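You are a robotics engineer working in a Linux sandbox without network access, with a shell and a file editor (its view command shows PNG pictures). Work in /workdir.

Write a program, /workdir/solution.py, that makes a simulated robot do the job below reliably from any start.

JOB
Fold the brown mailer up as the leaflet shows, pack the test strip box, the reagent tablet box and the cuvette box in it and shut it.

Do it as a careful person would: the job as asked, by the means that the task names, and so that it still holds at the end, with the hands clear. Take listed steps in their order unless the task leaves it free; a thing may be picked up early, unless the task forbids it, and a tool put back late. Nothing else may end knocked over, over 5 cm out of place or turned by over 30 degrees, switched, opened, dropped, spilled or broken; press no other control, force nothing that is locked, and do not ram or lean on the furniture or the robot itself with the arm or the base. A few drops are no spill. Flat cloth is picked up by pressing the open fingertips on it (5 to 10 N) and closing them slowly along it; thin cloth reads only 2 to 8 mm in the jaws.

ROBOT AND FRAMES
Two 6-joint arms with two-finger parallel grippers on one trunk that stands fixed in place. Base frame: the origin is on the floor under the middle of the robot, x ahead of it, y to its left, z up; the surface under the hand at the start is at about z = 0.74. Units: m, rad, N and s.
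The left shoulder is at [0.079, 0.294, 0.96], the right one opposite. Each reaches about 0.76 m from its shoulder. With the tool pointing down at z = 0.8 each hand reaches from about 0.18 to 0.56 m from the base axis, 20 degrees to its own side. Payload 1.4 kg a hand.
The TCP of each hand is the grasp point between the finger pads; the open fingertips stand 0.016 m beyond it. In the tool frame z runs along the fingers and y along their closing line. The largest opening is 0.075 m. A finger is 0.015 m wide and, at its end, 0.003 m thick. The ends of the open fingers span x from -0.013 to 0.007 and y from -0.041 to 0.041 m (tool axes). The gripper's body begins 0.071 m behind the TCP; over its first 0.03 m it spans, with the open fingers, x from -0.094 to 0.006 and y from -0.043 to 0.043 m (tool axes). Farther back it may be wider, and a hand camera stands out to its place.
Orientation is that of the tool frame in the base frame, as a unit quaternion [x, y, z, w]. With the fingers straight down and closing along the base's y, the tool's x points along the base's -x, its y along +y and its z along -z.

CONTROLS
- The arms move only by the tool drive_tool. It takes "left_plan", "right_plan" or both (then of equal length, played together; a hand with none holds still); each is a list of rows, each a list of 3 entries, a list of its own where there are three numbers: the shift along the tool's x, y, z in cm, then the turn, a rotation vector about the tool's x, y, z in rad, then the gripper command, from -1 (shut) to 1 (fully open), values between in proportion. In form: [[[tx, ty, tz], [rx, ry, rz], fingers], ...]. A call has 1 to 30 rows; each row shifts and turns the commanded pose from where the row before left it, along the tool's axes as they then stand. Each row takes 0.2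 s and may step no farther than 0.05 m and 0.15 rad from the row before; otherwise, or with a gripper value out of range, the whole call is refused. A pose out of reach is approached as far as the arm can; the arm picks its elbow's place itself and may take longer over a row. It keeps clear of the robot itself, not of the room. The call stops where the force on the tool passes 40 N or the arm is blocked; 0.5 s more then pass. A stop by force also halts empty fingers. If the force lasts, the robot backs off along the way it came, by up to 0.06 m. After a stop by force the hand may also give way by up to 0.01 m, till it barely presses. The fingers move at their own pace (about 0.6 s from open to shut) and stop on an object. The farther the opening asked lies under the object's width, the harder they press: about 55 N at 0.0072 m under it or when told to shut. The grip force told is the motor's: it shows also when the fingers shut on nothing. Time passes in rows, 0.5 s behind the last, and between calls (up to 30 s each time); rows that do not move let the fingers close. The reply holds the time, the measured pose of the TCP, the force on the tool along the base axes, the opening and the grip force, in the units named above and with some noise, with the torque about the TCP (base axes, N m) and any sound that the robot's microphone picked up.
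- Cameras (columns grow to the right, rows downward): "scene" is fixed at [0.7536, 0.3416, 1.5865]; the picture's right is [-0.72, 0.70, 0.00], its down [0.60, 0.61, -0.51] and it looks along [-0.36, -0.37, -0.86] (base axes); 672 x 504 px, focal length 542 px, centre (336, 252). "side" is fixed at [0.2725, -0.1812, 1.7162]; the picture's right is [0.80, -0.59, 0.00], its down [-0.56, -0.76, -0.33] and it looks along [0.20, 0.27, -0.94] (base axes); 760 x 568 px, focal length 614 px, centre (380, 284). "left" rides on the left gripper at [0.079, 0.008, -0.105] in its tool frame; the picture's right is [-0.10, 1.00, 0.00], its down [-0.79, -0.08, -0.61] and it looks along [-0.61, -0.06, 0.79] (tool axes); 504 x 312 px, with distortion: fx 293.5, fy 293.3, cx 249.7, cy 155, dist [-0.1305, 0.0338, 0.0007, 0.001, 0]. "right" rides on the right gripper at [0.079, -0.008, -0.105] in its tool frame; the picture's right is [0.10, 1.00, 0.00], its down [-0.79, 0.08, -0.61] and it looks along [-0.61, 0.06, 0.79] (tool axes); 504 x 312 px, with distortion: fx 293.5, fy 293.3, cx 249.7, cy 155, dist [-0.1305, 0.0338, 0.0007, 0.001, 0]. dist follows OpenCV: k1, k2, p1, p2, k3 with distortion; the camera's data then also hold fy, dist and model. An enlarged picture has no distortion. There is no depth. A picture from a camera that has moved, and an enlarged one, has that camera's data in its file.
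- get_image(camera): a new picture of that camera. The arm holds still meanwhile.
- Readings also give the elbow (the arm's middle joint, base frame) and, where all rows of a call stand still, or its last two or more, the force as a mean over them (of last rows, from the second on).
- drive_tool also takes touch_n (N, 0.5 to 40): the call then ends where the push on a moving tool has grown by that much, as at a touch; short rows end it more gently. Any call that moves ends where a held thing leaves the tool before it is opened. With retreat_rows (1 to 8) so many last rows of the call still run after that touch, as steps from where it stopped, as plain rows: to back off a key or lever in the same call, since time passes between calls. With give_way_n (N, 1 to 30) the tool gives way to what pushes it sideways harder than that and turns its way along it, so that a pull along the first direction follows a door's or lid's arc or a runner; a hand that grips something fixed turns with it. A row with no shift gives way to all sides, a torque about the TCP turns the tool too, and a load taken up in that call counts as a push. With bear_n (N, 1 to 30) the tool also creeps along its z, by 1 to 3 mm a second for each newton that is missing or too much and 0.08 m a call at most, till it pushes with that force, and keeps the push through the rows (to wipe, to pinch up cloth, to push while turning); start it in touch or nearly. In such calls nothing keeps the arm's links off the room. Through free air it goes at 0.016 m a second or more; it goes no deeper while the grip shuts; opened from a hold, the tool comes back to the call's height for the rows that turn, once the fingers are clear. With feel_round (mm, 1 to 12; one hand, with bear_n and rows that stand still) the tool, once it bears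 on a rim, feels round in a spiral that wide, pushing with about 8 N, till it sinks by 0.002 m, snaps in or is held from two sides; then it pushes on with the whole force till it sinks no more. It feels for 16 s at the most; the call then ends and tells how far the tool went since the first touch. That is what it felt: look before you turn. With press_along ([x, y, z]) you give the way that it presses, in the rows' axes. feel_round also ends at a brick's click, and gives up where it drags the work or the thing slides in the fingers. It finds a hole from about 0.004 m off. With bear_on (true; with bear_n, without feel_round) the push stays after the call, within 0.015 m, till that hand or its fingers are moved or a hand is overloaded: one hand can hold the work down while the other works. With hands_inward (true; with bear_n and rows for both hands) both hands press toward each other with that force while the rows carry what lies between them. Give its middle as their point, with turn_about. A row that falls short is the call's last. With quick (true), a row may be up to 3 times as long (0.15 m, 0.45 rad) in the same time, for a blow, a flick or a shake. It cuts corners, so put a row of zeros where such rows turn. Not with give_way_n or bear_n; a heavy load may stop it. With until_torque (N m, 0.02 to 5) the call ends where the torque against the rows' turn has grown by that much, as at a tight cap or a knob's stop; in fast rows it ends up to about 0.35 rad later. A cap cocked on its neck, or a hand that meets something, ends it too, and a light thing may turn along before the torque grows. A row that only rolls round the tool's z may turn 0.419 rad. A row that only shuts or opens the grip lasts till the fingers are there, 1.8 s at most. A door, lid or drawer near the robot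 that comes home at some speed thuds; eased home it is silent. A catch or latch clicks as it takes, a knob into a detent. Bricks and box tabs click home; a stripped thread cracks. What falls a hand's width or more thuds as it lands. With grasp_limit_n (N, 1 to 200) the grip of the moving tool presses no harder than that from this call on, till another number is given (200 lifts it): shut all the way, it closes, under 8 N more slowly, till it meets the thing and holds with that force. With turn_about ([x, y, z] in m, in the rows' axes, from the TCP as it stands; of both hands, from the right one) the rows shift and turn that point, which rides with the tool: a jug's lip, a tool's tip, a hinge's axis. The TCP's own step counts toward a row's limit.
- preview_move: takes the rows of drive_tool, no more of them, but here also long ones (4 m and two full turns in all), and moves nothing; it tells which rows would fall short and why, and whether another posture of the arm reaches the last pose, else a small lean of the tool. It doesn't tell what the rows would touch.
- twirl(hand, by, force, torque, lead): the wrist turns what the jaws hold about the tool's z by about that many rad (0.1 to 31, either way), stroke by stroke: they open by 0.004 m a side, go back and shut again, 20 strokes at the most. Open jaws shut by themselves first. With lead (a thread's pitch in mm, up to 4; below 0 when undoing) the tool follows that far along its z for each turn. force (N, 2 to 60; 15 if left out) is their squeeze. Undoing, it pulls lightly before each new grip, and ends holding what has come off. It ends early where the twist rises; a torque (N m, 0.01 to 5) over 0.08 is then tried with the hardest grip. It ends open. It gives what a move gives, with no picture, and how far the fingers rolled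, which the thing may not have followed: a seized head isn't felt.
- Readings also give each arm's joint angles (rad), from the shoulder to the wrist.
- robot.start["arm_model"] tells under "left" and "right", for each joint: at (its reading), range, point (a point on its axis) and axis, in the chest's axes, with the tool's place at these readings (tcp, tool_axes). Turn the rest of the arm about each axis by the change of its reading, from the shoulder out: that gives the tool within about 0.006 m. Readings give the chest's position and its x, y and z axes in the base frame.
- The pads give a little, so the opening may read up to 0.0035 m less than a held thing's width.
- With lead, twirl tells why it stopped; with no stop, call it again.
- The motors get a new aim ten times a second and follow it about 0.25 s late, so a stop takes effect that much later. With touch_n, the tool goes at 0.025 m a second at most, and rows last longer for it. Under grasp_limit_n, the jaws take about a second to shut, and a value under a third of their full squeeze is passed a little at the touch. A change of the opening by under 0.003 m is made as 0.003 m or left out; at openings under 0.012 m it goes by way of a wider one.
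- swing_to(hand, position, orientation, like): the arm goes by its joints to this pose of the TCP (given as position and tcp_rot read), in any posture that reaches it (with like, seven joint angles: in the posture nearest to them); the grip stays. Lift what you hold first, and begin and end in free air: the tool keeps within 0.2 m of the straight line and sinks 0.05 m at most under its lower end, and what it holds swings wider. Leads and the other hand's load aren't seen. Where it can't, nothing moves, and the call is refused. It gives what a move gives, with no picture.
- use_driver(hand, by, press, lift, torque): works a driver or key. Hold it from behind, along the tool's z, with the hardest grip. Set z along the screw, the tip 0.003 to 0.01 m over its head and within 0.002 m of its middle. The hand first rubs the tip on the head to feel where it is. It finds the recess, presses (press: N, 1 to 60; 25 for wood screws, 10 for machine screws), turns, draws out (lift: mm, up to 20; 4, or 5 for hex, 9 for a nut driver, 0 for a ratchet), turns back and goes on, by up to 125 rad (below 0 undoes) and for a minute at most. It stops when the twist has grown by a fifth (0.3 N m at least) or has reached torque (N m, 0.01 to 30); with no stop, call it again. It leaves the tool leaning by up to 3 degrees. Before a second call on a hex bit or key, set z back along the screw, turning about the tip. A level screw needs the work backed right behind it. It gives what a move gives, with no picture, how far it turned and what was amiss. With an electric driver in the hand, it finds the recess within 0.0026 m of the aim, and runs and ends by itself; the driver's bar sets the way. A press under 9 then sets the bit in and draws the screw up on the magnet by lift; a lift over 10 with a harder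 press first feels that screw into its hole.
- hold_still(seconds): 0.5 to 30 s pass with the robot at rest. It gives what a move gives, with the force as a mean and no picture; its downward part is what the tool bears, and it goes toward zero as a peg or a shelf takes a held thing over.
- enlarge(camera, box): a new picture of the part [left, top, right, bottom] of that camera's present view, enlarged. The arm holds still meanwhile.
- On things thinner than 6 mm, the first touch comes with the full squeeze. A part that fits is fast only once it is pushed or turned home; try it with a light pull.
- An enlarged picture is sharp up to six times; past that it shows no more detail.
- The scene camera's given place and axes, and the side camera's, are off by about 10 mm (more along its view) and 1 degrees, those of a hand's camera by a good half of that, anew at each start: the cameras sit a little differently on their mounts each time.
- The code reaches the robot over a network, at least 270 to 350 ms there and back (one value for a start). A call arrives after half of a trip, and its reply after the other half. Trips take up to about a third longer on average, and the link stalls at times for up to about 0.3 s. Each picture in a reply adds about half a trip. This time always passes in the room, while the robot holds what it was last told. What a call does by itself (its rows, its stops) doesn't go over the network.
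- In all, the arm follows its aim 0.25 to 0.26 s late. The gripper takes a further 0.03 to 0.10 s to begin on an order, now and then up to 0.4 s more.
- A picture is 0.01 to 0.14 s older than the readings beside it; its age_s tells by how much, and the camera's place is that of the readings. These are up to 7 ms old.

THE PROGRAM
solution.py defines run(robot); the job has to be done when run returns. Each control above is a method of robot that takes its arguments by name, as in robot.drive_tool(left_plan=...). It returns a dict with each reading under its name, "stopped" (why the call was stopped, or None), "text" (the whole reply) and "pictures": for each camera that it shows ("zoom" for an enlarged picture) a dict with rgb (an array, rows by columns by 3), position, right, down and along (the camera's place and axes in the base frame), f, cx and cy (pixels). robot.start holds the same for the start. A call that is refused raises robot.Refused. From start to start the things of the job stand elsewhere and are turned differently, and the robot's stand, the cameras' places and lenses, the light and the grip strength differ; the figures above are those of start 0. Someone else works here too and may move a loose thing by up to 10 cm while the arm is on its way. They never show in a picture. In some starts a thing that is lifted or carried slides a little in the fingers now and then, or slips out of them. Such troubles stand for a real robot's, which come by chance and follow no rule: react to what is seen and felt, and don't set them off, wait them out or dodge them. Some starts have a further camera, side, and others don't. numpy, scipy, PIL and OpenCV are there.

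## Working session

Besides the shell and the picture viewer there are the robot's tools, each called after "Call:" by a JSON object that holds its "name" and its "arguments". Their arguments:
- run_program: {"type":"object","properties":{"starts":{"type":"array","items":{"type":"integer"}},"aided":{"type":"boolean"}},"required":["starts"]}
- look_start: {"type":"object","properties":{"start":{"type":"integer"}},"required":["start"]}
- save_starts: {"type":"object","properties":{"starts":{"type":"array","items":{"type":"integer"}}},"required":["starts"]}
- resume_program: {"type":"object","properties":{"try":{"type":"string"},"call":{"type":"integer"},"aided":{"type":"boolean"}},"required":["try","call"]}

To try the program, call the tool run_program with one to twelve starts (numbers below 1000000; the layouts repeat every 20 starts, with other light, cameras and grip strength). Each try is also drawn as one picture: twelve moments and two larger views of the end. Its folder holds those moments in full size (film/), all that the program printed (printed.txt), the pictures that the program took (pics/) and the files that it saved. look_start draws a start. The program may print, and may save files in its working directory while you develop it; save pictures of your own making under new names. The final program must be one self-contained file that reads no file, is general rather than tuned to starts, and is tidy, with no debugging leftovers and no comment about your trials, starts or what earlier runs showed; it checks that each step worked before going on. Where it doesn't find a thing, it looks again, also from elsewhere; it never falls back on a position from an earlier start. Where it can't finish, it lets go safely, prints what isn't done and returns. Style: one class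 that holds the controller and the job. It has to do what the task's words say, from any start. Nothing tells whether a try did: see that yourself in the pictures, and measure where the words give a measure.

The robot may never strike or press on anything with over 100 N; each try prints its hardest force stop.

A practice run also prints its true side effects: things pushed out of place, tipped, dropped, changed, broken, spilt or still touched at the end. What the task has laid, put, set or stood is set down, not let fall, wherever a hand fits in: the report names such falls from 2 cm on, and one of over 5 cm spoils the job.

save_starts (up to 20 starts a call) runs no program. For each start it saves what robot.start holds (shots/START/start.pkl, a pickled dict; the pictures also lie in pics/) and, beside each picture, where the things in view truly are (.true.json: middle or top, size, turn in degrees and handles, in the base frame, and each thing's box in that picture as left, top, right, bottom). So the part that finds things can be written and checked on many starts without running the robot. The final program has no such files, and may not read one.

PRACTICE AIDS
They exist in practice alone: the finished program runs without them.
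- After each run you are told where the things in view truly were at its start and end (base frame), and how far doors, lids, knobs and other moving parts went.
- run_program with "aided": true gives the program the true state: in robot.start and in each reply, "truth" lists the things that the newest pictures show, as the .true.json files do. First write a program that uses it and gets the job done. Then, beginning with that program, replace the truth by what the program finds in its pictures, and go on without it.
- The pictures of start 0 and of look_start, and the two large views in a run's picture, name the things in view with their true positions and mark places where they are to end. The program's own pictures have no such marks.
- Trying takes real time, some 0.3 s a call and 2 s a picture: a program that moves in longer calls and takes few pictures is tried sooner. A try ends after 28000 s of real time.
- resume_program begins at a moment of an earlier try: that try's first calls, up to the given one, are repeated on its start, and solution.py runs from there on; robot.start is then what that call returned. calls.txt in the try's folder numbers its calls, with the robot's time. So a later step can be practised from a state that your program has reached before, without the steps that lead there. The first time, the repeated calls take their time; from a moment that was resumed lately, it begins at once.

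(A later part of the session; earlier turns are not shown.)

```bash
cd /workdir && cat p1_geom.py; sed -n 275,302p p4_job.py
```

```text
"""Folds a roll-end mailer from its flat blank, packs three small boxes in it and shuts it.

Lengths are in mm and angles in degrees. The mailer's own frame has its origin on the table under
the middle of the floor panel, u toward the lid, v to the left and z up.
"""
import contextlib
import itertools
from functools import partial

import cv2
import numpy as np
from scipy.optimize import least_squares
from scipy.spatial.transform import Rotation

HANDS = ('left', 'right')
SIDE = {'left': 1, 'right': -1}
TABLE = 740.0
CARD = 3.0
TIP = 16.0
OPEN = 75.0
JOINTS = [0, 1, 3, 4, 5, 6]
U, V, Z = np.eye(3)
OTHER = {'left': 'right', 'right': 'left'}
BOXES = {'test strip box': (70, 42, 17), 'reagent tablet box': (66, 40, 18), 'cuvette box': (56, 44, 17)}
BASE = np.zeros(3)  # the place of the robot's own frame
PARKED = 430.0  # boxes wait this far to the side, clear of the folding
SURE_WIDTH = 500.0  # the hands stay within this y till they have seen more of the table
ROBOT_FRONT = 172.0  # the hands stay ahead of this x, clear of the robot's frame

# An arm's errors: joint offsets, turn and shift of its mount, turn and shift of its camera (rad, mm).
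USUAL_ERRORS = np.r_[0, 0.018, 0, 0, 0, 0, 0, -0.0165, 0, 0, 0, -2.5, np.zeros(6)]
ERROR_SPREAD = np.r_[0.015, 0.008, 0.006, 0.06, 0.06, 0.05, 0.006, 0.006, 0.004, 18, 12, 3, [0.008] * 3, 4.5, 4, 6]
WRIST_STOP, ELBOW_STOP = 1.45, 0.55  # rad; the wrist bends no more than this, and the elbow no less
WRIST_SAG = (7e-5, 6e-5)  # rad per mm that the hand's weight hangs off the two wrist joints
JOINT_STIFFNESS = np.array([300, 400, 250, 17, 15, 11]) * 1000.0  # N mm per rad
CAMERA = np.array([79, 8, -105])  # on the left hand, from its TCP
FINGER_ENDS = np.array([[5.1, 39.8, 15.5], [5.1, -39.8, 15.5]])  # as the hand's camera sees them
HAND_CORNERS = np.array([(x, k * y, z) for k in (1, -1) for x, y, z in (
    (-94, 55, -58), (100, 20, -116), (100, 20, -150), (-44, 60, -200))], float)  # from the fingertips

# Postures of the left hand for taking pictures: the fingertips' place, then heading and leans.
CALIBRATION = [((-40, 130, 160), (0, 0, 0)), ((0, 170, 70), (0, 0, 25)), ((110, 130, 60), (0, -20, 15)),
               ((30, 170, 80), (-90, 0, 0)), ((0, 125, 100), (45, 0, 10)), ((-50, 125, 70), (-20, -12, 0))]
OVERVIEW = [((300, 200, 230), (0, 0, 10)), ((400, 130, 200), (0, -15, 10)), ((300, 350, 230), (-60, 0, 10))]
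SEARCH = [((385, 250, 210), (-90, -10, 0)), ((385, 395, 210), (-90, -10, 0)), ((400, 400, 200), (0, -15, 0)),
          ((300, 430, 220), (0, 8, 0)), ((330, 340, 220), (70, -10, 0))]
WATCH = [((-30, 160, 170), (0, -10, 20)), ((10, 170, 170), (-90, -10, 10)), ((-40, 190, 110), (-45, 0, 15))]

# The way of the finger that rolls a side wall: v, z, the leans, the opening and the push along v and z.
SIDE_ROLL = [(205, 9, -10, 56, 0, 0, 0), (198, 30, -12, 56, 0, -0.5, 1.5), (183, 56, -16, 56, 0, -1, 1.5),
             (160, 82, -20, 56, 30, -1.5, 1), (132, 98, -24, 56, 58, -2, 0.5), (104, 103, -28, 56, 60, -2.5, 0),
             (85, 98, -28, 56, 60, -5.3, -1), (75, 89, -28, 54, 54, -4.5, -3.5), (70, 75, -28, 35, 46, -2.5, -6),
             (69, 61, -28, 18, 42, 0, -7.5), (61, 46, -28, 5, 46, 2, -6), (55, 28, -28, 0, 48, 3, -5),
             (56, 20, -28, 0, 46, 3, -3)]

# The way of the fingers that tuck the flap in: the angles of lid and flap, how far down the flap
# the finger bears, the lean and the push along u and z.
TUCK = [(47, 74, 22, -4, 0, -3), (50, 82, 26, -12, 1, -3.5), (52, 95, 30, -20, 2.5, -4), (53, 108, 32, -25, 4, -4.5),
        (54, 120, 32, -25, 4.7, -4.8), (59, 119, 31, -25, 4.7, -4.8), (64, 115, 27, -25, 5, -5),
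        (69, 110, 22, -25, 5, -5)]


def blank_panels():
    """Name -> (parent, point on the crease, crease axis, outline) for every panel of the blank.

    The floor's own crease stands for the whole mailer rocking on the foot of its back wall.
    """
    def both(half):
        return half + [(u, -v) for u, v in half[::-1]]

    panels = {
        'floor': (None, (54, 0), V, both([(-54, 98), (54, 98)])),
        'front': ('floor', (-54, 0), V, both([(-54, 95), (-114.5, 95)])),
        'back': ('floor', (54, 0), -V, both([(54, 95), (115, 95)])),
        'lid': ('back', (115, 0), -V, both([(115, 87), (220, 87)])),
        'flap': ('lid', (220, 0), -V, both([(220, 82), (253, 82), (263, 79), (271, 71), (273.7, 61)]))}
    ear = [(57, 95), (57.3, 140.5), (61, 144), (97.5, 144), (112.5, 120), (112.5, 95)]
    for hand, k in SIDE.items():
        for name, parent, crease, outline in (
                ('front ear', 'front', 95, [(-u, v) for u, v in ear]),
                ('back ear', 'back', 95, ear),
                ('outer', 'floor', 98.3, [(-55, 98.3), (-55, 159.4), (55, 159.4), (55, 98.3)]),
                ('top', hand + ' outer', 159.4, [(-51.5, 159.4), (-51.5, 166), (51.5, 166), (51.5, 159.4)]),
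                ('inner', hand + ' top', 166, [(-51.5, 166), (-47.7, 224.5), (47.7, 224.5), (51.5, 166)]),
                ('front tab', hand + ' inner', 224.5, [(-38.5, 224.5), (-36.5, 228), (-20.5, 228), (-18, 224.5)]),
                ('back tab', hand + ' inner', 224.5, [(38.5, 224.5), (36.5, 228), (20.5, 228), (18, 224.5)]),
                ('wing', 'lid', 87, [(117.5, 87), (121, 102), (129, 114), (143, 127), (162, 138.5),
                                     (195, 138.5), (212, 87)])):
            panels[f'{hand} {name}'] = (parent, (0, k * crease), k * U, [(u, k * v) for u, v in outline])
    return panels


PANELS = blank_panels()


def turn(vector):
    """The rotation matrix of a rotation vector in rad."""
    return cv2.Rodrigues(np.asarray(vector, float))[0]


def turn_vector(matrix):
    return Rotation.from_matrix(matrix).as_rotvec()


def about(axis, degrees):
    return turn(np.asarray(axis, float) * np.radians(degrees))


def cos_sin(degrees):
    return np.cos(np.radians(degrees)), np.sin(np.radians(degrees))


def attitude(heading, lean_u=0, lean_v=0):
    """A tool orientation: the fingers flare toward heading, and the wrist leans toward u and v."""
    return about(V, lean_u) @ about(U, -lean_v) @ about(Z, heading) @ np.diag([-1.0, 1.0, -1.0])


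def stance(hand, tip, angles, opening=None, push=None):
    """A station as given for the left hand, and its mirror image for the right one."""
    mirror = np.array([1, SIDE[hand], 1])
    return (mirror * tip, attitude(*np.multiply(angles, [SIDE[hand], 1, SIDE[hand]])), opening,
            None if push is None else mirror * push)


def shifted(station, shift):
    return (station[0] + shift, *station[1:3])


def backed(station, distance):
    return shifted(station, -distance * station[1][:, 2])


def closing_line(tool, toward):
    """The direction from the middle of the jaws to the finger that lies toward this side."""
    return tool[:, 1] * np.sign(tool[:, 1] @ toward)


def frame_of(place):
    """Rotation and origin of a thing that lies on the table at (x, y, yaw)."""
    return about(Z, place[2]), np.array([place[0], place[1], TABLE])


def panel_frames(folds):
    """Rotation and shift of each panel in the mailer's frame, given the angles of the creases."""
    frames = {}
    for name, (parent, point, axis, _) in PANELS.items():
        rot, shift = frames.get(parent, (np.eye(3), np.zeros(3)))
        if folds.get(name):
            bend, pivot = about(axis, folds[name]), np.array([*point, CARD / 2])
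            rot, shift = rot @ bend, shift + rot @ (pivot - bend @ pivot)
        frames[name] = rot, shift
    return frames


def on_panel(name, point, folds):
    """Where a point of the flat blank is with these folds, and which way its panel's inside faces."""
    rot, shift = panel_frames(folds)[name]
    return rot @ point + shift, rot[:, 2]


def chain(arm, joints):
    """TCP, tool axes, joint points and joint axes of the nominal arm at these joint angles."""
    rot, shift, points, axes = np.eye(3), np.zeros(3), [], []
    for point, axis, angle in zip(arm['points'], arm['axes'], joints - arm['at']):
        points.append(rot @ point + shift)
        axes.append(rot @ axis)
        step = turn(axis * angle)
        rot, shift = rot @ step, shift + rot @ (point - step @ point)
    return rot @ arm['tcp'] + shift, rot @ arm['tool'], np.array(points), np.array(axes)


def true_chain(arm, joints, errors):
    """Like chain, with the arm's errors: six joint offsets, then the turn and shift of its mount."""
    tcp, tool, points, axes = chain(arm, joints)
    hand = tcp + tool @ [-35, 0, -85]
    sag = np.zeros(6)
    for j in (3, 4):
        sag[j] = WRIST_SAG[j - 3] * np.cross(hand - points[j], -Z) @ axes[j]
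    tcp, tool, points, axes = chain(arm, joints + errors[:6] + sag)
    rot, foot = turn(errors[6:9]), arm['points'][0]
    shift = foot - rot @ foot + errors[9:12]
    return rot @ tcp + shift, rot @ tool, points @ rot.T + shift, axes @ rot.T


def solve_joints(forward, tcp, tool, joints):
    """The joint angles near the given ones at which forward() gives this pose, and the miss in mm."""
    for _ in range(40):
        at, rot, points, axes = forward(joints)
        miss = np.r_[tcp - at, 200 * turn_vector(tool @ rot.T)]
        if np.linalg.norm(miss) < 0.02:
            break
        slope = np.r_[np.cross(axes, at - points).T, 200 * axes.T]
        step = np.linalg.solve(slope.T @ slope + 10 * np.eye(6), slope.T @ miss)
        joints = joints + step * min(1, 0.4 / np.abs(step).max())
    return joints, np.linalg.norm(miss)


def rows_between(starts, ends, step, spin):
    """The (TCP, attitude) of both hands, row by row, as their fingertips go straight from starts to ends."""
    tips = {hand: [tcp + TIP * tool[:, 2] for tcp, tool in (starts[hand], ends[hand])] for hand in HANDS}
    turns = {hand: turn_vector(starts[hand][1].T @ ends[hand][1]) for hand in HANDS}
    count = int(np.ceil(max(0.5, *(np.linalg.norm(b - a) / step for a, b in tips.values()),
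                            *(np.degrees(np.linalg.norm(vector)) / spin for vector in turns.values()))))
    for share in np.arange(1, count + 1) / count:
        tools = {hand: starts[hand][1] @ turn(share * turns[hand]) for hand in HANDS}
        yield {hand: (a + share * (b - a) - TIP * tools[hand][:, 2], tools[hand]) for hand, (a, b) in tips.items()}


def within_limits(arm, tcp, tool, joints, wrist_stop):
    """The pose, leant about the fingertips if the wrist or the elbow would reach its end, and its joints."""
    tip = tcp + TIP * tool[:, 2]
    for _ in range(15):
        solved = solve_joints(partial(chain, arm), tcp, tool, joints)[0]
        excess = max(solved[3] - wrist_stop, 0.5 * (ELBOW_STOP - solved[2]))
        if excess < 0.005:
            break
        tool = turn(-0.4 * min(excess, 0.2) * chain(arm, solved)[3][3]) @ tool
        tcp = tip - TIP * tool[:, 2]
    return (tcp, tool), solved


def nominal_arm(model, chest):
    axes = np.array(model['axis'])[JOINTS]
    return {'at': np.array(model['at'])[JOINTS], 'range': np.array(model['range'])[JOINTS],
            'axes': axes / np.linalg.norm(axes, axis=1, keepdims=True),
            'points': (np.array(model['point'])[JOINTS] + chest) * 1000,
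            'tcp': (np.array(model['tcp']) + chest) * 1000,
            'tool': Rotation.from_matrix(np.array(model['tool_axes']).T).as_matrix()}
                  step=15)
        self.move(up)

    def overfold_back(self):
        """Draws the back wall and the lid so far over that they spring back to upright."""
        def stick(angle, radius, lean_u, lean_v, over=0, push=0, off=0):
            tool, rot = attitude(-90, lean_u, lean_v), about(-V, angle)
            return ([54, -20, CARD / 2] + rot @ [radius, 0, -CARD / 2] + over * tool[:, 2]
                    + (4 + off) * closing_line(tool, U), tool, 0, push * rot[:, 2])

        down, up = self.holder(0, -150, attitude(0, 0, -30), 20)
        start = self.folds['back']
        self.move(stance('left', (60, 120, 250), (-90, -35, 40), 0), stance('right', (-20, 190, 100), (0, 0, 30), 0))
        self.move(stick(start, 220, -35, 40, -20, off=12), down[0])
        self.move(stick(start, 220, -35, 40, 25, off=12), down)
        self.move([stick(angle, 220, -32, 37, 25, 1) for angle in np.linspace(start + 3, 88, 3)], step=20)
        self.move([stick(100, 220, -15, 25, 25, 1.4), stick(112, 195, 0, 20, 0, 1.5), stick(125, 140, 0, 20, 0, 2.1),
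                   stick(135, 85, 0, 20, 0, 3.5)], step=15)
        self.move([stick(angle, 70, 0, 20, 0, 7) for angle in (143, 147, 147)], step=5)
        self.wait(6)
        self.move([stick(135, 85, 0, 20), stick(125, 140, 0, 20), stick(110, 195, 0, 20), stick(95, 220, -20, 30, 20),
                   stick(80, 220, -30, 35, 15), stick(80, 220, -30, 35, -25)], step=25)
        self.move(stance('left', (40, 170, 260), (-45, -10, 30)), up)

    def raise_wall(self, wall, span, action, least, outcome, tries=3):
        """Sets the mailer within this span of x and works on a wall till it stands at least so steep."""
        def lift():
            self.bring_to(*span)
```

```bash
cd /workdir && cat p3_ctrl.py; cat dev.py; cat exp.py; cat l.sh
```

```text
class Trouble(Exception):
    """A step of the job could not be done."""


class Interrupted(Trouble):
    """A move did not go as planned; the step can be tried again."""


class Slipped(Interrupted):
    """What the fingers pressed on has slid out of them."""


class MailerPacker:
    """The controller of both arms, and the job."""

    def __init__(self, robot):
        self.robot = robot
        self.reading = robot.start
        chest = np.array(robot.start['chest position'])
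        self.arms = {hand: nominal_arm(robot.start['arm_model'][hand], chest) for hand in HANDS}
        self.errors = {hand: USUAL_ERRORS.copy() for hand in HANDS}
        self.aim = {hand: self.read_pose(hand) for hand in HANDS}
        self.opening = {hand: self.gap(hand) for hand in HANDS}
        self.place = None
        self.folds = dict.fromkeys(PANELS, 0.0)
        self.free_depth = None
        self.free_sides = -SURE_WIDTH, SURE_WIDTH
        self.boxes = {}
        self.views = []
        self.clicks = 0
        self.pressed_home = False

    # ---- Where the hands are

    def read_pose(self, hand):
        return (np.array(self.reading[hand + '_position']) * 1000,
                Rotation.from_quat(self.reading[hand + '_tcp_rot']).as_matrix())

    def gap(self, hand):
        return self.reading[hand + '_finger_gap'] * 1000

    def joints(self, hand):
        coarse = np.array(self.reading[hand + '_joint angles'])[JOINTS]
        return solve_joints(lambda q: chain(self.arms[hand], q), *self.read_pose(hand), coarse)[0]

    def pose(self, hand, place=None):
        """Where the middle between the fingertips truly is, and the attitude, in the mailer's frame."""
        tcp, tool = true_chain(self.arms[hand], self.joints(hand), self.errors[hand])[:2]
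        rot, origin = frame_of(self.place if place is None else place)
        return rot.T @ (tcp + TIP * tool[:, 2] - origin), rot.T @ tool

    # ---- Moving

    def command_for(self, hand, tip, tool, push, joints, place):
        """The pose to command so that the fingertips stand at tip and exert push."""
        arm, errors = self.arms[hand], self.errors[hand]
        rot, origin = frame_of(place)
        tip, tool = rot @ tip + origin, rot @ tool
        joints = solve_joints(lambda q: true_chain(arm, q, errors), tip - TIP * tool[:, 2], tool, joints)[0]
        points, axes = true_chain(arm, joints, errors)[2:]
        give = (np.cross(axes, tip - points) @ (rot @ push[:3]) + axes @ (rot @ push[3:])) / JOINT_STIFFNESS
        return chain(arm, joints + give)[:2]

    def wrist_stop(self, hand):
        return WRIST_STOP - max(self.errors[hand][3], 0)

    def can_reach(self, hand, station):
        """Whether a hand can take a station over the table, clear of the robot and of what stands around."""
        arm, (tip, tool) = self.arms[hand], station[:2]
        joints, miss = solve_joints(lambda q: true_chain(arm, q, self.errors[hand]),
                                    tip + TABLE * Z - TIP * tool[:, 2], tool, self.joints(hand))
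        margin = np.minimum(joints - arm['range'][:, 0], arm['range'][:, 1] - joints).min()
        x, y, z = (tip + HAND_CORNERS @ tool.T).T
        hits = (x < ROBOT_FRONT) & (z < 200) | (x > self.free_depth + 20) & (np.abs(y) < 280)
        hits |= (y < self.free_sides[0] - 5) | (y > self.free_sides[1] + 5)
        hits |= np.hypot(x - arm['points'][1, 0], y - arm['points'][1, 1]) < 80
        return (miss < 1 and margin > 0.06 and joints[2] > ELBOW_STOP and joints[3] < self.wrist_stop(hand)
                and not hits.any())

    def move(self, left=None, right=None, step=45, spin=8, place=None, **options):
        """Drives each hand through its stations, both in step with each other.

        A station is (tip, attitude[, opening[, push]]). step and spin limit a row, in mm and degrees.
        """
        place = self.place if place is None else place
        ways = {hand: [] if way is None else way if isinstance(way, list) else [way]
                for hand, way in zip(HANDS, (left, right))}
        joints, rows = {hand: self.joints(hand) for hand in HANDS}, {hand: [] for hand in HANDS}
        for k in range(max(map(len, ways.values()))):
            ends, moving = dict(self.aim), [hand for hand in HANDS if k < len(ways[hand])]
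            for hand in moving:
                tip, tool, opening, push = (*ways[hand][k], None, None)[:4]
                push = np.r_[[] if push is None else push, np.zeros(6)][:6]
                ends[hand] = self.command_for(hand, np.array(tip, float), tool, push, joints[hand], place)
                self.opening[hand] = self.opening[hand] if opening is None else opening
            for poses in list(rows_between(self.aim, ends, step, spin)):
                for hand in moving:
                    poses[hand], joints[hand] = within_limits(self.arms[hand], *poses[hand], joints[hand],
                                                              self.wrist_stop(hand))
                for aim in list(rows_between(self.aim, poses, 46, 8.4)):
                    for hand, (tcp, tool) in self.aim.items():
                        rows[hand].append([(tool.T @ (aim[hand][0] - tcp) / 10).tolist(),
                                           turn_vector(tool.T @ aim[hand][1]).tolist(),
                                           float(np.clip(2 * self.opening[hand] / OPEN - 1, -1, 1))])
                    self.aim = aim
        for k in range(0, len(rows['left']), 30):
            self.reading = self.robot.drive_tool(left_plan=rows['left'][k:k + 30],
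                                                 right_plan=rows['right'][k:k + 30], **options)
            self.clicks += self.reading['text'].count('click')
            if self.reading['stopped'] or 'out of reach' in self.reading['text']:
                reason = self.reading['stopped'] or 'a pose was out of reach'
                self.settle()
                raise (Slipped if 'left the tool' in reason else Interrupted)(reason)

    def drive(self, hand, way, **options):
        self.move(**{hand: way}, **options)

    def sweep(self, hand, stick, start, end, drift):
        """Pushes a panel round its crease, which shifts by drift(), from the angle start to end.

        stick(angle) gives the station. The finger is kept on its arc, a little ahead of where it has got to.
        """
        angles = np.arange(start - 20, end + 20)
        arc = np.array([stick(angle)[0] for angle in angles])
        reached, offset = start, np.zeros(3)
        for _ in range(int(end - start) // 4):
            tip, tool, opening, push = stick(min(reached + 14, end))
            self.drive(hand, (tip + drift() + offset, tool, opening, push), step=8)
            misses = arc + drift() - self.pose(hand)[0]
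            nearest = np.linalg.norm(misses, axis=1).argmin()
            offset += 0.7 * misses[nearest] + push * (angles[nearest] < reached + 5)
            offset *= min(1, 25 / np.linalg.norm(offset))
            reached = max(reached, angles[nearest])
            if reached >= end:
                return

    def guide(self, hand, stations):
        """Takes a hand through its stations, making up for how far its load pushes it off each."""
        offset = np.zeros(3)
        for tip, tool, opening, push in stations:
            for _ in range(3):
                with contextlib.suppress(Slipped):
                    self.drive(hand, [(tip + offset, tool, opening, push)] * 2, step=5)
                miss = tip - self.pose(hand)[0]
                offset = tool @ np.clip(tool.T @ (offset + 0.7 * miss), [-20, -20, -5], [20, 20, 4])
                if np.linalg.norm(miss) < 3:
                    break

    def rider(self, hand, point):
        """A function that tells how far a point that rides with this hand has gone since now."""
        tip, tool = self.pose(hand)
        arm = tool.T @ (np.array(point) - tip)

        def drift():
            tip_now, tool_now = self.pose(hand)
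            return tip_now + tool_now @ arm - point
        return drift

    def wait(self, seconds):
        self.reading = self.robot.hold_still(seconds=seconds)

    def settle(self):
        """Sets the commanded poses anew where the hands stand; stops and long rows of steps blur them."""
        for hand in HANDS:
            tcp, tool = self.aim[hand] = self.read_pose(hand)
            with contextlib.suppress(self.robot.Refused):
                self.reading = self.robot.swing_to(hand=hand, position=(tcp / 1000).tolist(),
                                                   orientation=Rotation.from_matrix(tool).as_quat().tolist(),
                                                   like=self.reading[hand + '_joint angles'])

    def pinches_card(self, hand):
        return 0.5 < self.gap(hand) < 7

    def let_go(self):
        """Opens the grips and draws the hands back along their fingers, one that steadies the card last."""
        for hand in sorted(HANDS, key=self.pinches_card):
            gap = self.gap(hand)
            here = (*self.pose(hand, BASE), 26 if self.pinches_card(hand) else 0 if gap < 1 else max(gap + 8, 56))
            with contextlib.suppress(Interrupted):
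                self.drive(hand, [here] * 4 + [backed(here, np.clip(170 - here[0][2], 0, 100))], place=BASE,
                           step=20, grasp_limit_n=200)

    def attempt(self, action, done, *outcomes, tries=3):
        """Repeats an action till a look shows its result. outcomes are the folds that it may leave."""
        reason = 'it did not take'
        for _ in range(tries):
            if done():
                return
            try:
                action()
            except Interrupted as trouble:
                reason = str(trouble)
                self.let_go()
            self.survey(*outcomes)
        if not done():
            raise Trouble(reason)

    # ---- Seeing

    def view_of(self, name, picture):
        """A picture with its camera's true pose and the maps that the fits use."""
        view = {key: picture[key] for key in ('rgb', 'f', 'fy', 'cx', 'cy', 'dist') if key in picture}
        view['rot'] = Rotation.from_matrix([picture['right'], picture['down'], picture['along']]).as_matrix()
        view['eye'] = np.array(picture['position']) * 1000
        view['brown'] = brownness(view['rgb'])
        view['hidden'] = np.zeros(view['brown'].shape, np.uint8)
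        view['depth'] = 900.0
        if name in HANDS:
            tcp, tool = self.read_pose(name)
            view.update(depth=145.0, joints=self.joints(name),
                        mount=(view['rot'] @ tool, tool.T @ (view['eye'] - tcp)))
            view['rot'], view['eye'] = self.hand_camera(name, view, self.errors[name])
            view['hidden'] = own_fingers(view['rgb']).astype(np.uint8)
            view['brown'][view['hidden'] > 0] = 0
        return view

    def hand_camera(self, hand, view, errors):
        tcp, tool = true_chain(self.arms[hand], view['joints'], errors)[:2]
        return view['mount'][0] @ turn(-errors[12:15]) @ tool.T, tcp + tool @ (view['mount'][1] + errors[15:])

    def look(self, name):
        """A picture, taken again if the arm was still swinging."""
        for _ in range(3):
            view = self.view_of(name, self.robot.get_image(camera=name)['pictures'][name])
            if name not in HANDS or np.linalg.norm(view['mount'][1] - CAMERA * [1, SIDE[name], 1]) < 2.5:
                break
            self.wait(1)
        return view

    def look_from(self, postures, hands=HANDS, place=None):
        """Pictures by the hands' cameras from these postures."""
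        views = []
        for posture in postures:
            with contextlib.suppress(Interrupted):
                self.move(**{hand: [stance(hand, *posture, OPEN)] * 2 for hand in hands}, place=place)
            views += [self.look(hand) for hand in hands]
        return views

    def solve_errors(self, shots):
        """Finds both arms' errors and the blank's place from hand pictures fitted to the flat blank."""
        start, ends = self.place.copy(), {}
        for hand in HANDS:
            views = [view for name, view, _, _ in shots if name == hand]
            light = np.percentile([view['rgb'].max(2) for view in views], 70, axis=0).astype(np.float32)
            rot, eye = views[0]['mount']
            ends[hand] = views[0], [fingertip_pixel(light, guess)
                                    for guess in to_pixels(views[0], (FINGER_ENDS - eye) @ rot.T)]

        def state(z):
            return ({hand: USUAL_ERRORS + ERROR_SPREAD * z[18 * k:][:18] for k, hand in enumerate(HANDS)},
                    start + z[36:] * [30, 30, 5])

        def misses(z):
            errors, place = state(z)
            true_rot, true_origin = frame_of(place)
            out = [z]
            for hand, view, (seen_rot, seen_origin), weight in shots:
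                back = seen_rot @ true_rot.T
                rot, eye = self.hand_camera(hand, view, errors[hand])
                rot, eye = rot @ back.T, back @ (eye - true_origin) + seen_origin
                out.append(weight @ np.r_[turn_vector(view['rot'] @ rot.T),
                                          view['rot'] @ (eye + view['depth'] * rot[2] - view['eye'])
                                          - view['depth'] * Z])
            for hand, (view, pixels) in ends.items():
                rot, eye = view['mount'][0] @ turn(-errors[hand][12:15]), view['mount'][1] + errors[hand][15:]
                out.append(2 * (to_pixels(view, (FINGER_ENDS - eye) @ rot.T) - pixels).ravel())
            return np.concatenate(out)

        result = least_squares(misses, np.zeros(39), loss='soft_l1', f_scale=2, max_nfev=15)
        self.errors, self.place = state(result.x)
        return result.cost / len(shots)

    def calibrate(self):
        """Learns where the hands truly are from pictures of the flat blank; gives the misfit that is left."""
        level = np.array([np.clip(self.place[0], 340, 380), self.place[1], 0])
        shots = []
        for posture in CALIBRATION:
            for hand, view in zip(HANDS, self.look_from([posture], place=level)):
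                place = rough_fit([view], self.place, {})[0]
                fit = fit_mailer([view], place, {}, [1e-3] * 3, camera_doubt=(4.5, 15), reach=24)
                if fit and fit['count'] > 70:
                    spread = 2 * fit['spread'][3:, 3:] + np.diag([np.radians(0.1) ** 2] * 3 + [0.16] * 3)
                    shots.append((hand, fit['views'][0], frame_of(place),
                                  np.linalg.cholesky(np.linalg.inv(spread)).T))
        enough = all(sum(shot[0] == hand for shot in shots) >= 4 for hand in HANDS)
        return self.solve_errors(shots) if enough else np.inf

    def viewpoint(self):
        return np.clip(self.place, [300, -30, -10], [430, 30, 10])

    def survey(self, *outcomes, hands=HANDS):
        """Looks at the mailer to find its place and folds, which are as before or near one of the outcomes."""
        for postures, place in ((WATCH, self.viewpoint()), (SEARCH[:2], BASE)):
            self.views = self.look_from(postures, hands, place)
            if hands == HANDS:
                self.settle()
            if self.estimate(self.views, outcomes):
                return
        raise Interrupted('the mailer is not where it was')

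    def estimate(self, views, outcomes):
        views = [against_table(view, self.free_depth) for view in views]
        creases = [name for name in PANELS if any(name in outcome for outcome in outcomes)]
        doubts = {name: 2 for name in ('front', 'back', 'lid')} | {name: 8 for name in creases}
        start = self.place
        for _ in range(4):
            place, folds = max((rough_fit(views, start, {**self.folds, **outcome}, creases)
                                for outcome in (*outcomes, {})), key=lambda state: covered_card(views, *state))
            fit = fit_mailer(views, place, folds, [5, 5, 2], doubts, reach=10)
            if not fit or fit['count'] < 0.3 * fit['expected']:
                start = wide_fit(views, start, self.folds)
            elif np.linalg.norm((fit['place'] - start)[:2]) > 25:
                start = fit['place']
            else:
                self.place, self.folds = fit['place'], fit['folds']
                self.folds['floor'] *= self.folds['back'] < 28  # a raised lid no longer weighs the blank over
                return True
        return False



# ======== development only
import pickle, time, os, sys, glob, traceback
np.set_printoptions(precision=1,suppress=True,linewidth=220)
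LOG=open('log.txt','w');T0=time.time()
def log(*a): LOG.write(' '.join(map(str,a))+'\n'); LOG.flush()
NM={'front wall':'front','back wall':'back','lid':'lid','tuck flap':'flap'}
for _h in HANDS: NM.update({f'{_h} front ear':f'{_h} front ear',f'{_h} back ear':f'{_h} back ear',f'{_h} outer wall':f'{_h} outer',f'{_h} wall top':f'{_h} top',f'{_h} inner wall':f'{_h} inner',f'{_h} lid wing':f'{_h} wing'})
def short(n): return ''.join(w[0] for w in n.split()) if ' ' in n else n
class Spy:
    def __init__(s,robot,n=0,truth={}): s.r=robot; s.start=robot.start; s.Refused=robot.Refused; s.n=n; s.truth={**truth,**{t['name']:t for t in robot.start.get('truth',[])}}
    def __getattr__(s,k):
        def f(**kw):
            s.n+=1; r=getattr(s.r,k)(**kw)
            s.truth.update({t['name']:t for t in r.get('truth') or []})
            return r
        return f
_fb=find_boxes
def find_boxes(view,name):
    R=_fb(view,name); t=DEV.tbox(name)
    if sys._getframe(1).f_code.co_name=='close_look' or sys._getframe(2).f_code.co_name=='close_look':
        log(f'B #{DEV.robot.n} {short(name)}',*[f'{r[0]:.2f} {r[1]} err {None if t is None else np.r_[(r[1]-t)[:2],((r[1]-t)[2]+90)%180-90]}' for r in R if r[0]>.4]); DEV.dump('box',dict(views=[view],name=name,truth=t))
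    elif name=='cuvette box': DEV.dump('far',dict(views=[view],truth={b:DEV.tbox(b) for b in BOXES}))
    return R
class Dev(MailerPacker):
    TRUTH=False; DUMP=True; BLIND=False
    def survey(s,*a,**k):
        if not s.BLIND: return super().survey(*a,**k)
        s.place=s.tplace(); s.folds.update(s.tfolds()); s.folds['floor']*=s.folds['back']<30; s.last.update(U=0,V=0,TH=0)
    def __init__(s,robot,ck=None):
        global DEV; DEV=s
        if ck:
            if isinstance(ck,tuple):
                fh=open(f'/workdir/runs/{ck[0]}/states.pkl','rb'); d=None
                try:
                    while 1:
                        e=pickle.load(fh)
                        if e['calls']==ck[1]: d=e
                except EOFError: pass
            else: d=pickle.load(open('/workdir/runs/'+ck+'.pkl','rb'))
            s.__dict__.update(d); s.robot=Spy(robot,d['calls'],d.get('truth',{})); s.reading={**s.reading,**robot.start}
        else: super().__init__(Spy(robot)); s.bias=np.zeros(3); s.next=0
        s.last={}; s.views=[]; s.__dict__.setdefault('clicks',0); s.__dict__.setdefault('pressed_home',False); s.__dict__.setdefault('free_sides',(-550,550))
    def save(s,name):
        d={k:v for k,v in s.__dict__.items() if k not in('robot','views')}; d['calls']=s.robot.n; d['truth']=s.robot.truth; d['reading']={k:v for k,v in s.reading.items() if k!='pictures'}
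        pickle.dump(d,open(name+'.pkl','ab' if name=='states' else 'wb'))
    def dump(s,kind,d):
        if s.DUMP:
            d['views']=[{k:(cv2.imencode('.png',x)[1] if k=='rgb' else x) for k,x in v.items() if k not in('brown','hidden')} for v in d['views']]
            pickle.dump(d,open(f'{kind}_{s.robot.n:03d}_{len(glob.glob(kind+"_*")):03d}.pkl','wb'))
    def tbox(s,name):
        t=s.robot.truth.get(name)
        if t: return np.array([t['centre'][0]*1000,t['centre'][1]*1000,(t['yaw']+90+180)%360-180])+s.bias
    def tplace(s): return s.tbox('brown mailer')
    def tfolds(s): return {NM[n[13:]]:t['now'] for n,t in s.robot.truth.items() if 'now' in t}|({'floor':s.robot.truth['brown mailer']['tilt']} if s.robot.truth else {})
    def state(s):
        if s.tplace() is None or s.place is None: return ''
        t=s.robot.truth['brown mailer']; st={**s.tfolds(),**dict(zip(('U','V','TH'),s.in_mailer_frame(s.tplace())))}
        o=' '.join(f'{short(k)}={v:.0f}' for k,v in st.items() if abs(v-s.last.get(k,0))>1.2); s.last.update({k:v for k,v in st.items() if abs(v-s.last.get(k,0))>1.2}); return o
    def move(s,left=None,right=None,**kw):
        try: super().move(left,right,**kw)
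        finally:
            f=sys._getframe(1)
            while f.f_code.co_name in('drive','sweep','look_from','rest','guide'): f=f.f_back
            o=f"  #{s.robot.n} {f.f_code.co_name}:{f.f_lineno}"
            for h,w in zip(HANDS,(left,right)):
                if w is not None:
                    w=w[-1] if isinstance(w,list) else w; p=s.pose(h,kw.get('place'))[0]
                    o+=f" |{h[0]} {p.round().astype(int)} e{p-w[0]} F{np.round(s.reading[h+'_wrist_force']).astype(int)} g{s.gap(h):.1f}"
            ex=[l[:60]+l[60:][-70:] for l in s.reading['text'].split('\n') if not (l.startswith(('left_','right_','time','chest','stops so')) or 'joints allow' in l)]
            log(o,*ex,'>',s.state()); s.save('states')
    def wait(s,seconds): super().wait(seconds); log(f'  #{s.robot.n} wait >',s.state()); s.save('states')
    def let_go(s): log('X let_go',repr(sys.exc_info()[1])); super().let_go()
    def solve_errors(s,shots):
        p=s.place; s.dump('cal',dict(views=[x[1] for x in shots],rest=[(x[0],x[2],x[3]) for x in shots],place=p,arms=s.arms)); c=super().solve_errors(shots)
        if s.tplace() is not None: s.bias=s.bias+s.place-s.tplace()
        log(f'C cost {c:.1f} shots {len(shots)} coarse {p} -> {s.place} bias {s.bias}'); return c
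    def is_packed(s,name):
        sh=[round(float(share_inside(v,name,s.place)),2) for v in s.views]; t=s.tbox(name); t=None if t is None else s.in_mailer_frame(t)
        log('B inside',short(name),*sh,'true',t,s.robot.truth.get(name,{}).get('tilt'))
        return super().is_packed(name)
    def search(s):
        r=super().search(); log('B search',s.free_sides,{short(k):(len(v),v[:1]) for k,v in r.items()}); return r
    def estimate(s,views,creases):
        p,f=s.place.copy(),dict(s.folds); s.dump('sv',dict(views=views,place=p,folds=f,creases=creases,tplace=s.tplace(),tfolds=s.tfolds())); t0=time.time()
        if not super().estimate(views,creases):
            log('X estimate failed')
            if not s.TRUTH: return False
        tf=s.tfolds()
        log(f'S #{s.robot.n} {s.place} err {None if s.tplace() is None else s.place-s.tplace()}',' '.join(f'{short(k)}={v:.0f}'+(f'({s.folds[k]:.0f})' if abs(s.folds[k]-v)>2.5 else '') for k,v in tf.items() if abs(v)>2.5 or abs(s.folds[k])>2.5) if tf else {short(k):round(v) for k,v in s.folds.items() if abs(v)>2})
        if s.TRUTH: s.place=s.tplace(); s.folds.update(tf); s.folds['floor']*=s.folds['back']<30
        s.last.update(U=0,V=0,TH=0); s.save('states'); return True
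    def go(s,last=99):
        for i,(text,step) in enumerate(list(s.steps())):
            if s.next<=i<=last:
                log(f'== {i} {text}{s.free_depth if i==1 else str()}: call {s.robot.n} t {s.reading["time"]:.0f} real {time.time()-T0:.0f}'); s.next=i; s.save(f'ck{i}')
                try: step()
                except (Trouble,s.robot.Refused) as e: log('X FAILED',text,repr(e)); return
                except Exception: log('X',traceback.format_exc()); return
        s.next=last+1; s.save(f'ck{last+1}'); log(f'== end: call {s.robot.n} t {s.reading["time"]:.0f} real {time.time()-T0:.0f}')
        for b in BOXES:
            if s.tbox(b) is not None: log('E',b,s.in_mailer_frame(s.tbox(b)),s.robot.truth[b]['centre'][2],s.robot.truth[b]['tilt'])
VAR={0:{},
1:{8:(66,75,-28,35,43,-4,-6),9:(64,61,-28,18,39,-2.5,-7.5),10:(60,46,-28,5,42,0,-6)},
2:{7:(77,89,-28,54,48,-4.5,-3.5),8:(76,75,-28,35,36,-3,-7),9:(76,61,-28,18,32,-1,-10.5),10:(70,48,-28,5,36,1,-8),11:(58,28,-28,0,45,3,-5)},
3:{8:(67,75,-28,35,50,-4.5,-6),9:(63,61,-28,18,48,-3,-7.5),10:(57,46,-28,5,50,0,-6)},
4:{7:(78,89,-28,54,54,-4.5,-3.5),8:(74,75,-28,35,48,-3.5,-7),9:(71,61,-28,18,46,-2,-9),10:(62,46,-28,5,48,1,-7)},
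5:{7:(71,89,-28,54,54,-4.5,-3.5),8:(66,75,-28,35,50,-2.5,-6),9:(65,61,-28,18,48,0,-7.5),10:(59,46,-28,5,48,2,-6)},
}
PLAN=[(4,1,(-14,0)),(4,1,(0,-14)),(0,1,(-11,-11))]
class B(Dev):
    def nudge_back_wall(s,hand):
        if s.nudge: super().nudge_back_wall(hand)
    def p(s):
        t=s.tfolds(); log('P',*[f'{short(k)}={t[k]:.1f}' for k in('left outer','left top','left inner','back','left back ear','left front ear','left wing','lid')],s.pose('left')[0],round(s.gap('left')),s.reading['left_wrist_force'])
    def drive(s,hand,way,**o):
        if hand=='left' and o.get('step') in (10,15) and isinstance(way,list) and way[0][0][0]<-3:
            for w in way:
                super().drive(hand,(w[0]+[s.du[o['step']==10],0,0],*w[1:]),**o)
                if w[0][1]<180: s.p()
                if s.pics and w[0][1]<95 and w[0][2]>22:
                    for c in s.robot.start['pictures'] if 0 else ('scene','side'):
                        try:
                            p=s.robot.get_image(camera=c)['pictures'][c]; d=frame_of(s.place)[0]@[10,95,110]+frame_of(s.place)[1]-np.array(p['position'])*1000
                            x,y,z=np.array([p['right'],p['down'],p['along']])@d; x=p['cx']+p['f']*x/z; y=p['cy']+p['f']*y/z
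                            s.robot.enlarge(camera=c,box=[int(x-70),int(y-55),int(x+70),int(y+55)])
                        except s.robot.Refused: pass
        else: super().drive(hand,way,**o)
def run(robot):
    k=int(open('/workdir/cnt').read()); open('/workdir/cnt','w').write(str(k+1))
    log('P variant',PLAN[k])
    for i,r in VAR[PLAN[k][0]].items(): SIDE_ROLL[i]=r
    d=B(robot,('085_start134',315)); d.clicks=0; d.nudge=PLAN[k][1]; d.du=PLAN[k][2]; d.pics=False
    d.roll_over('left')
#!/bin/bash
# l.sh [run number] [egrep pattern]: the logs of a run's starts
n=${1:-$(ls runs | sort -V | tail -1 | cut -d_ -f1)}; [ "$n" = . ] && n=$(ls runs | sort -V | tail -1 | cut -d_ -f1)
for d in runs/${n}*; do echo "#### $d"; grep -E "${2:-^[^ ]|LIMIT|stopp|reach}" $d/log.txt | cut -c1-${W:-230}; cat $d/printed.txt; done
```

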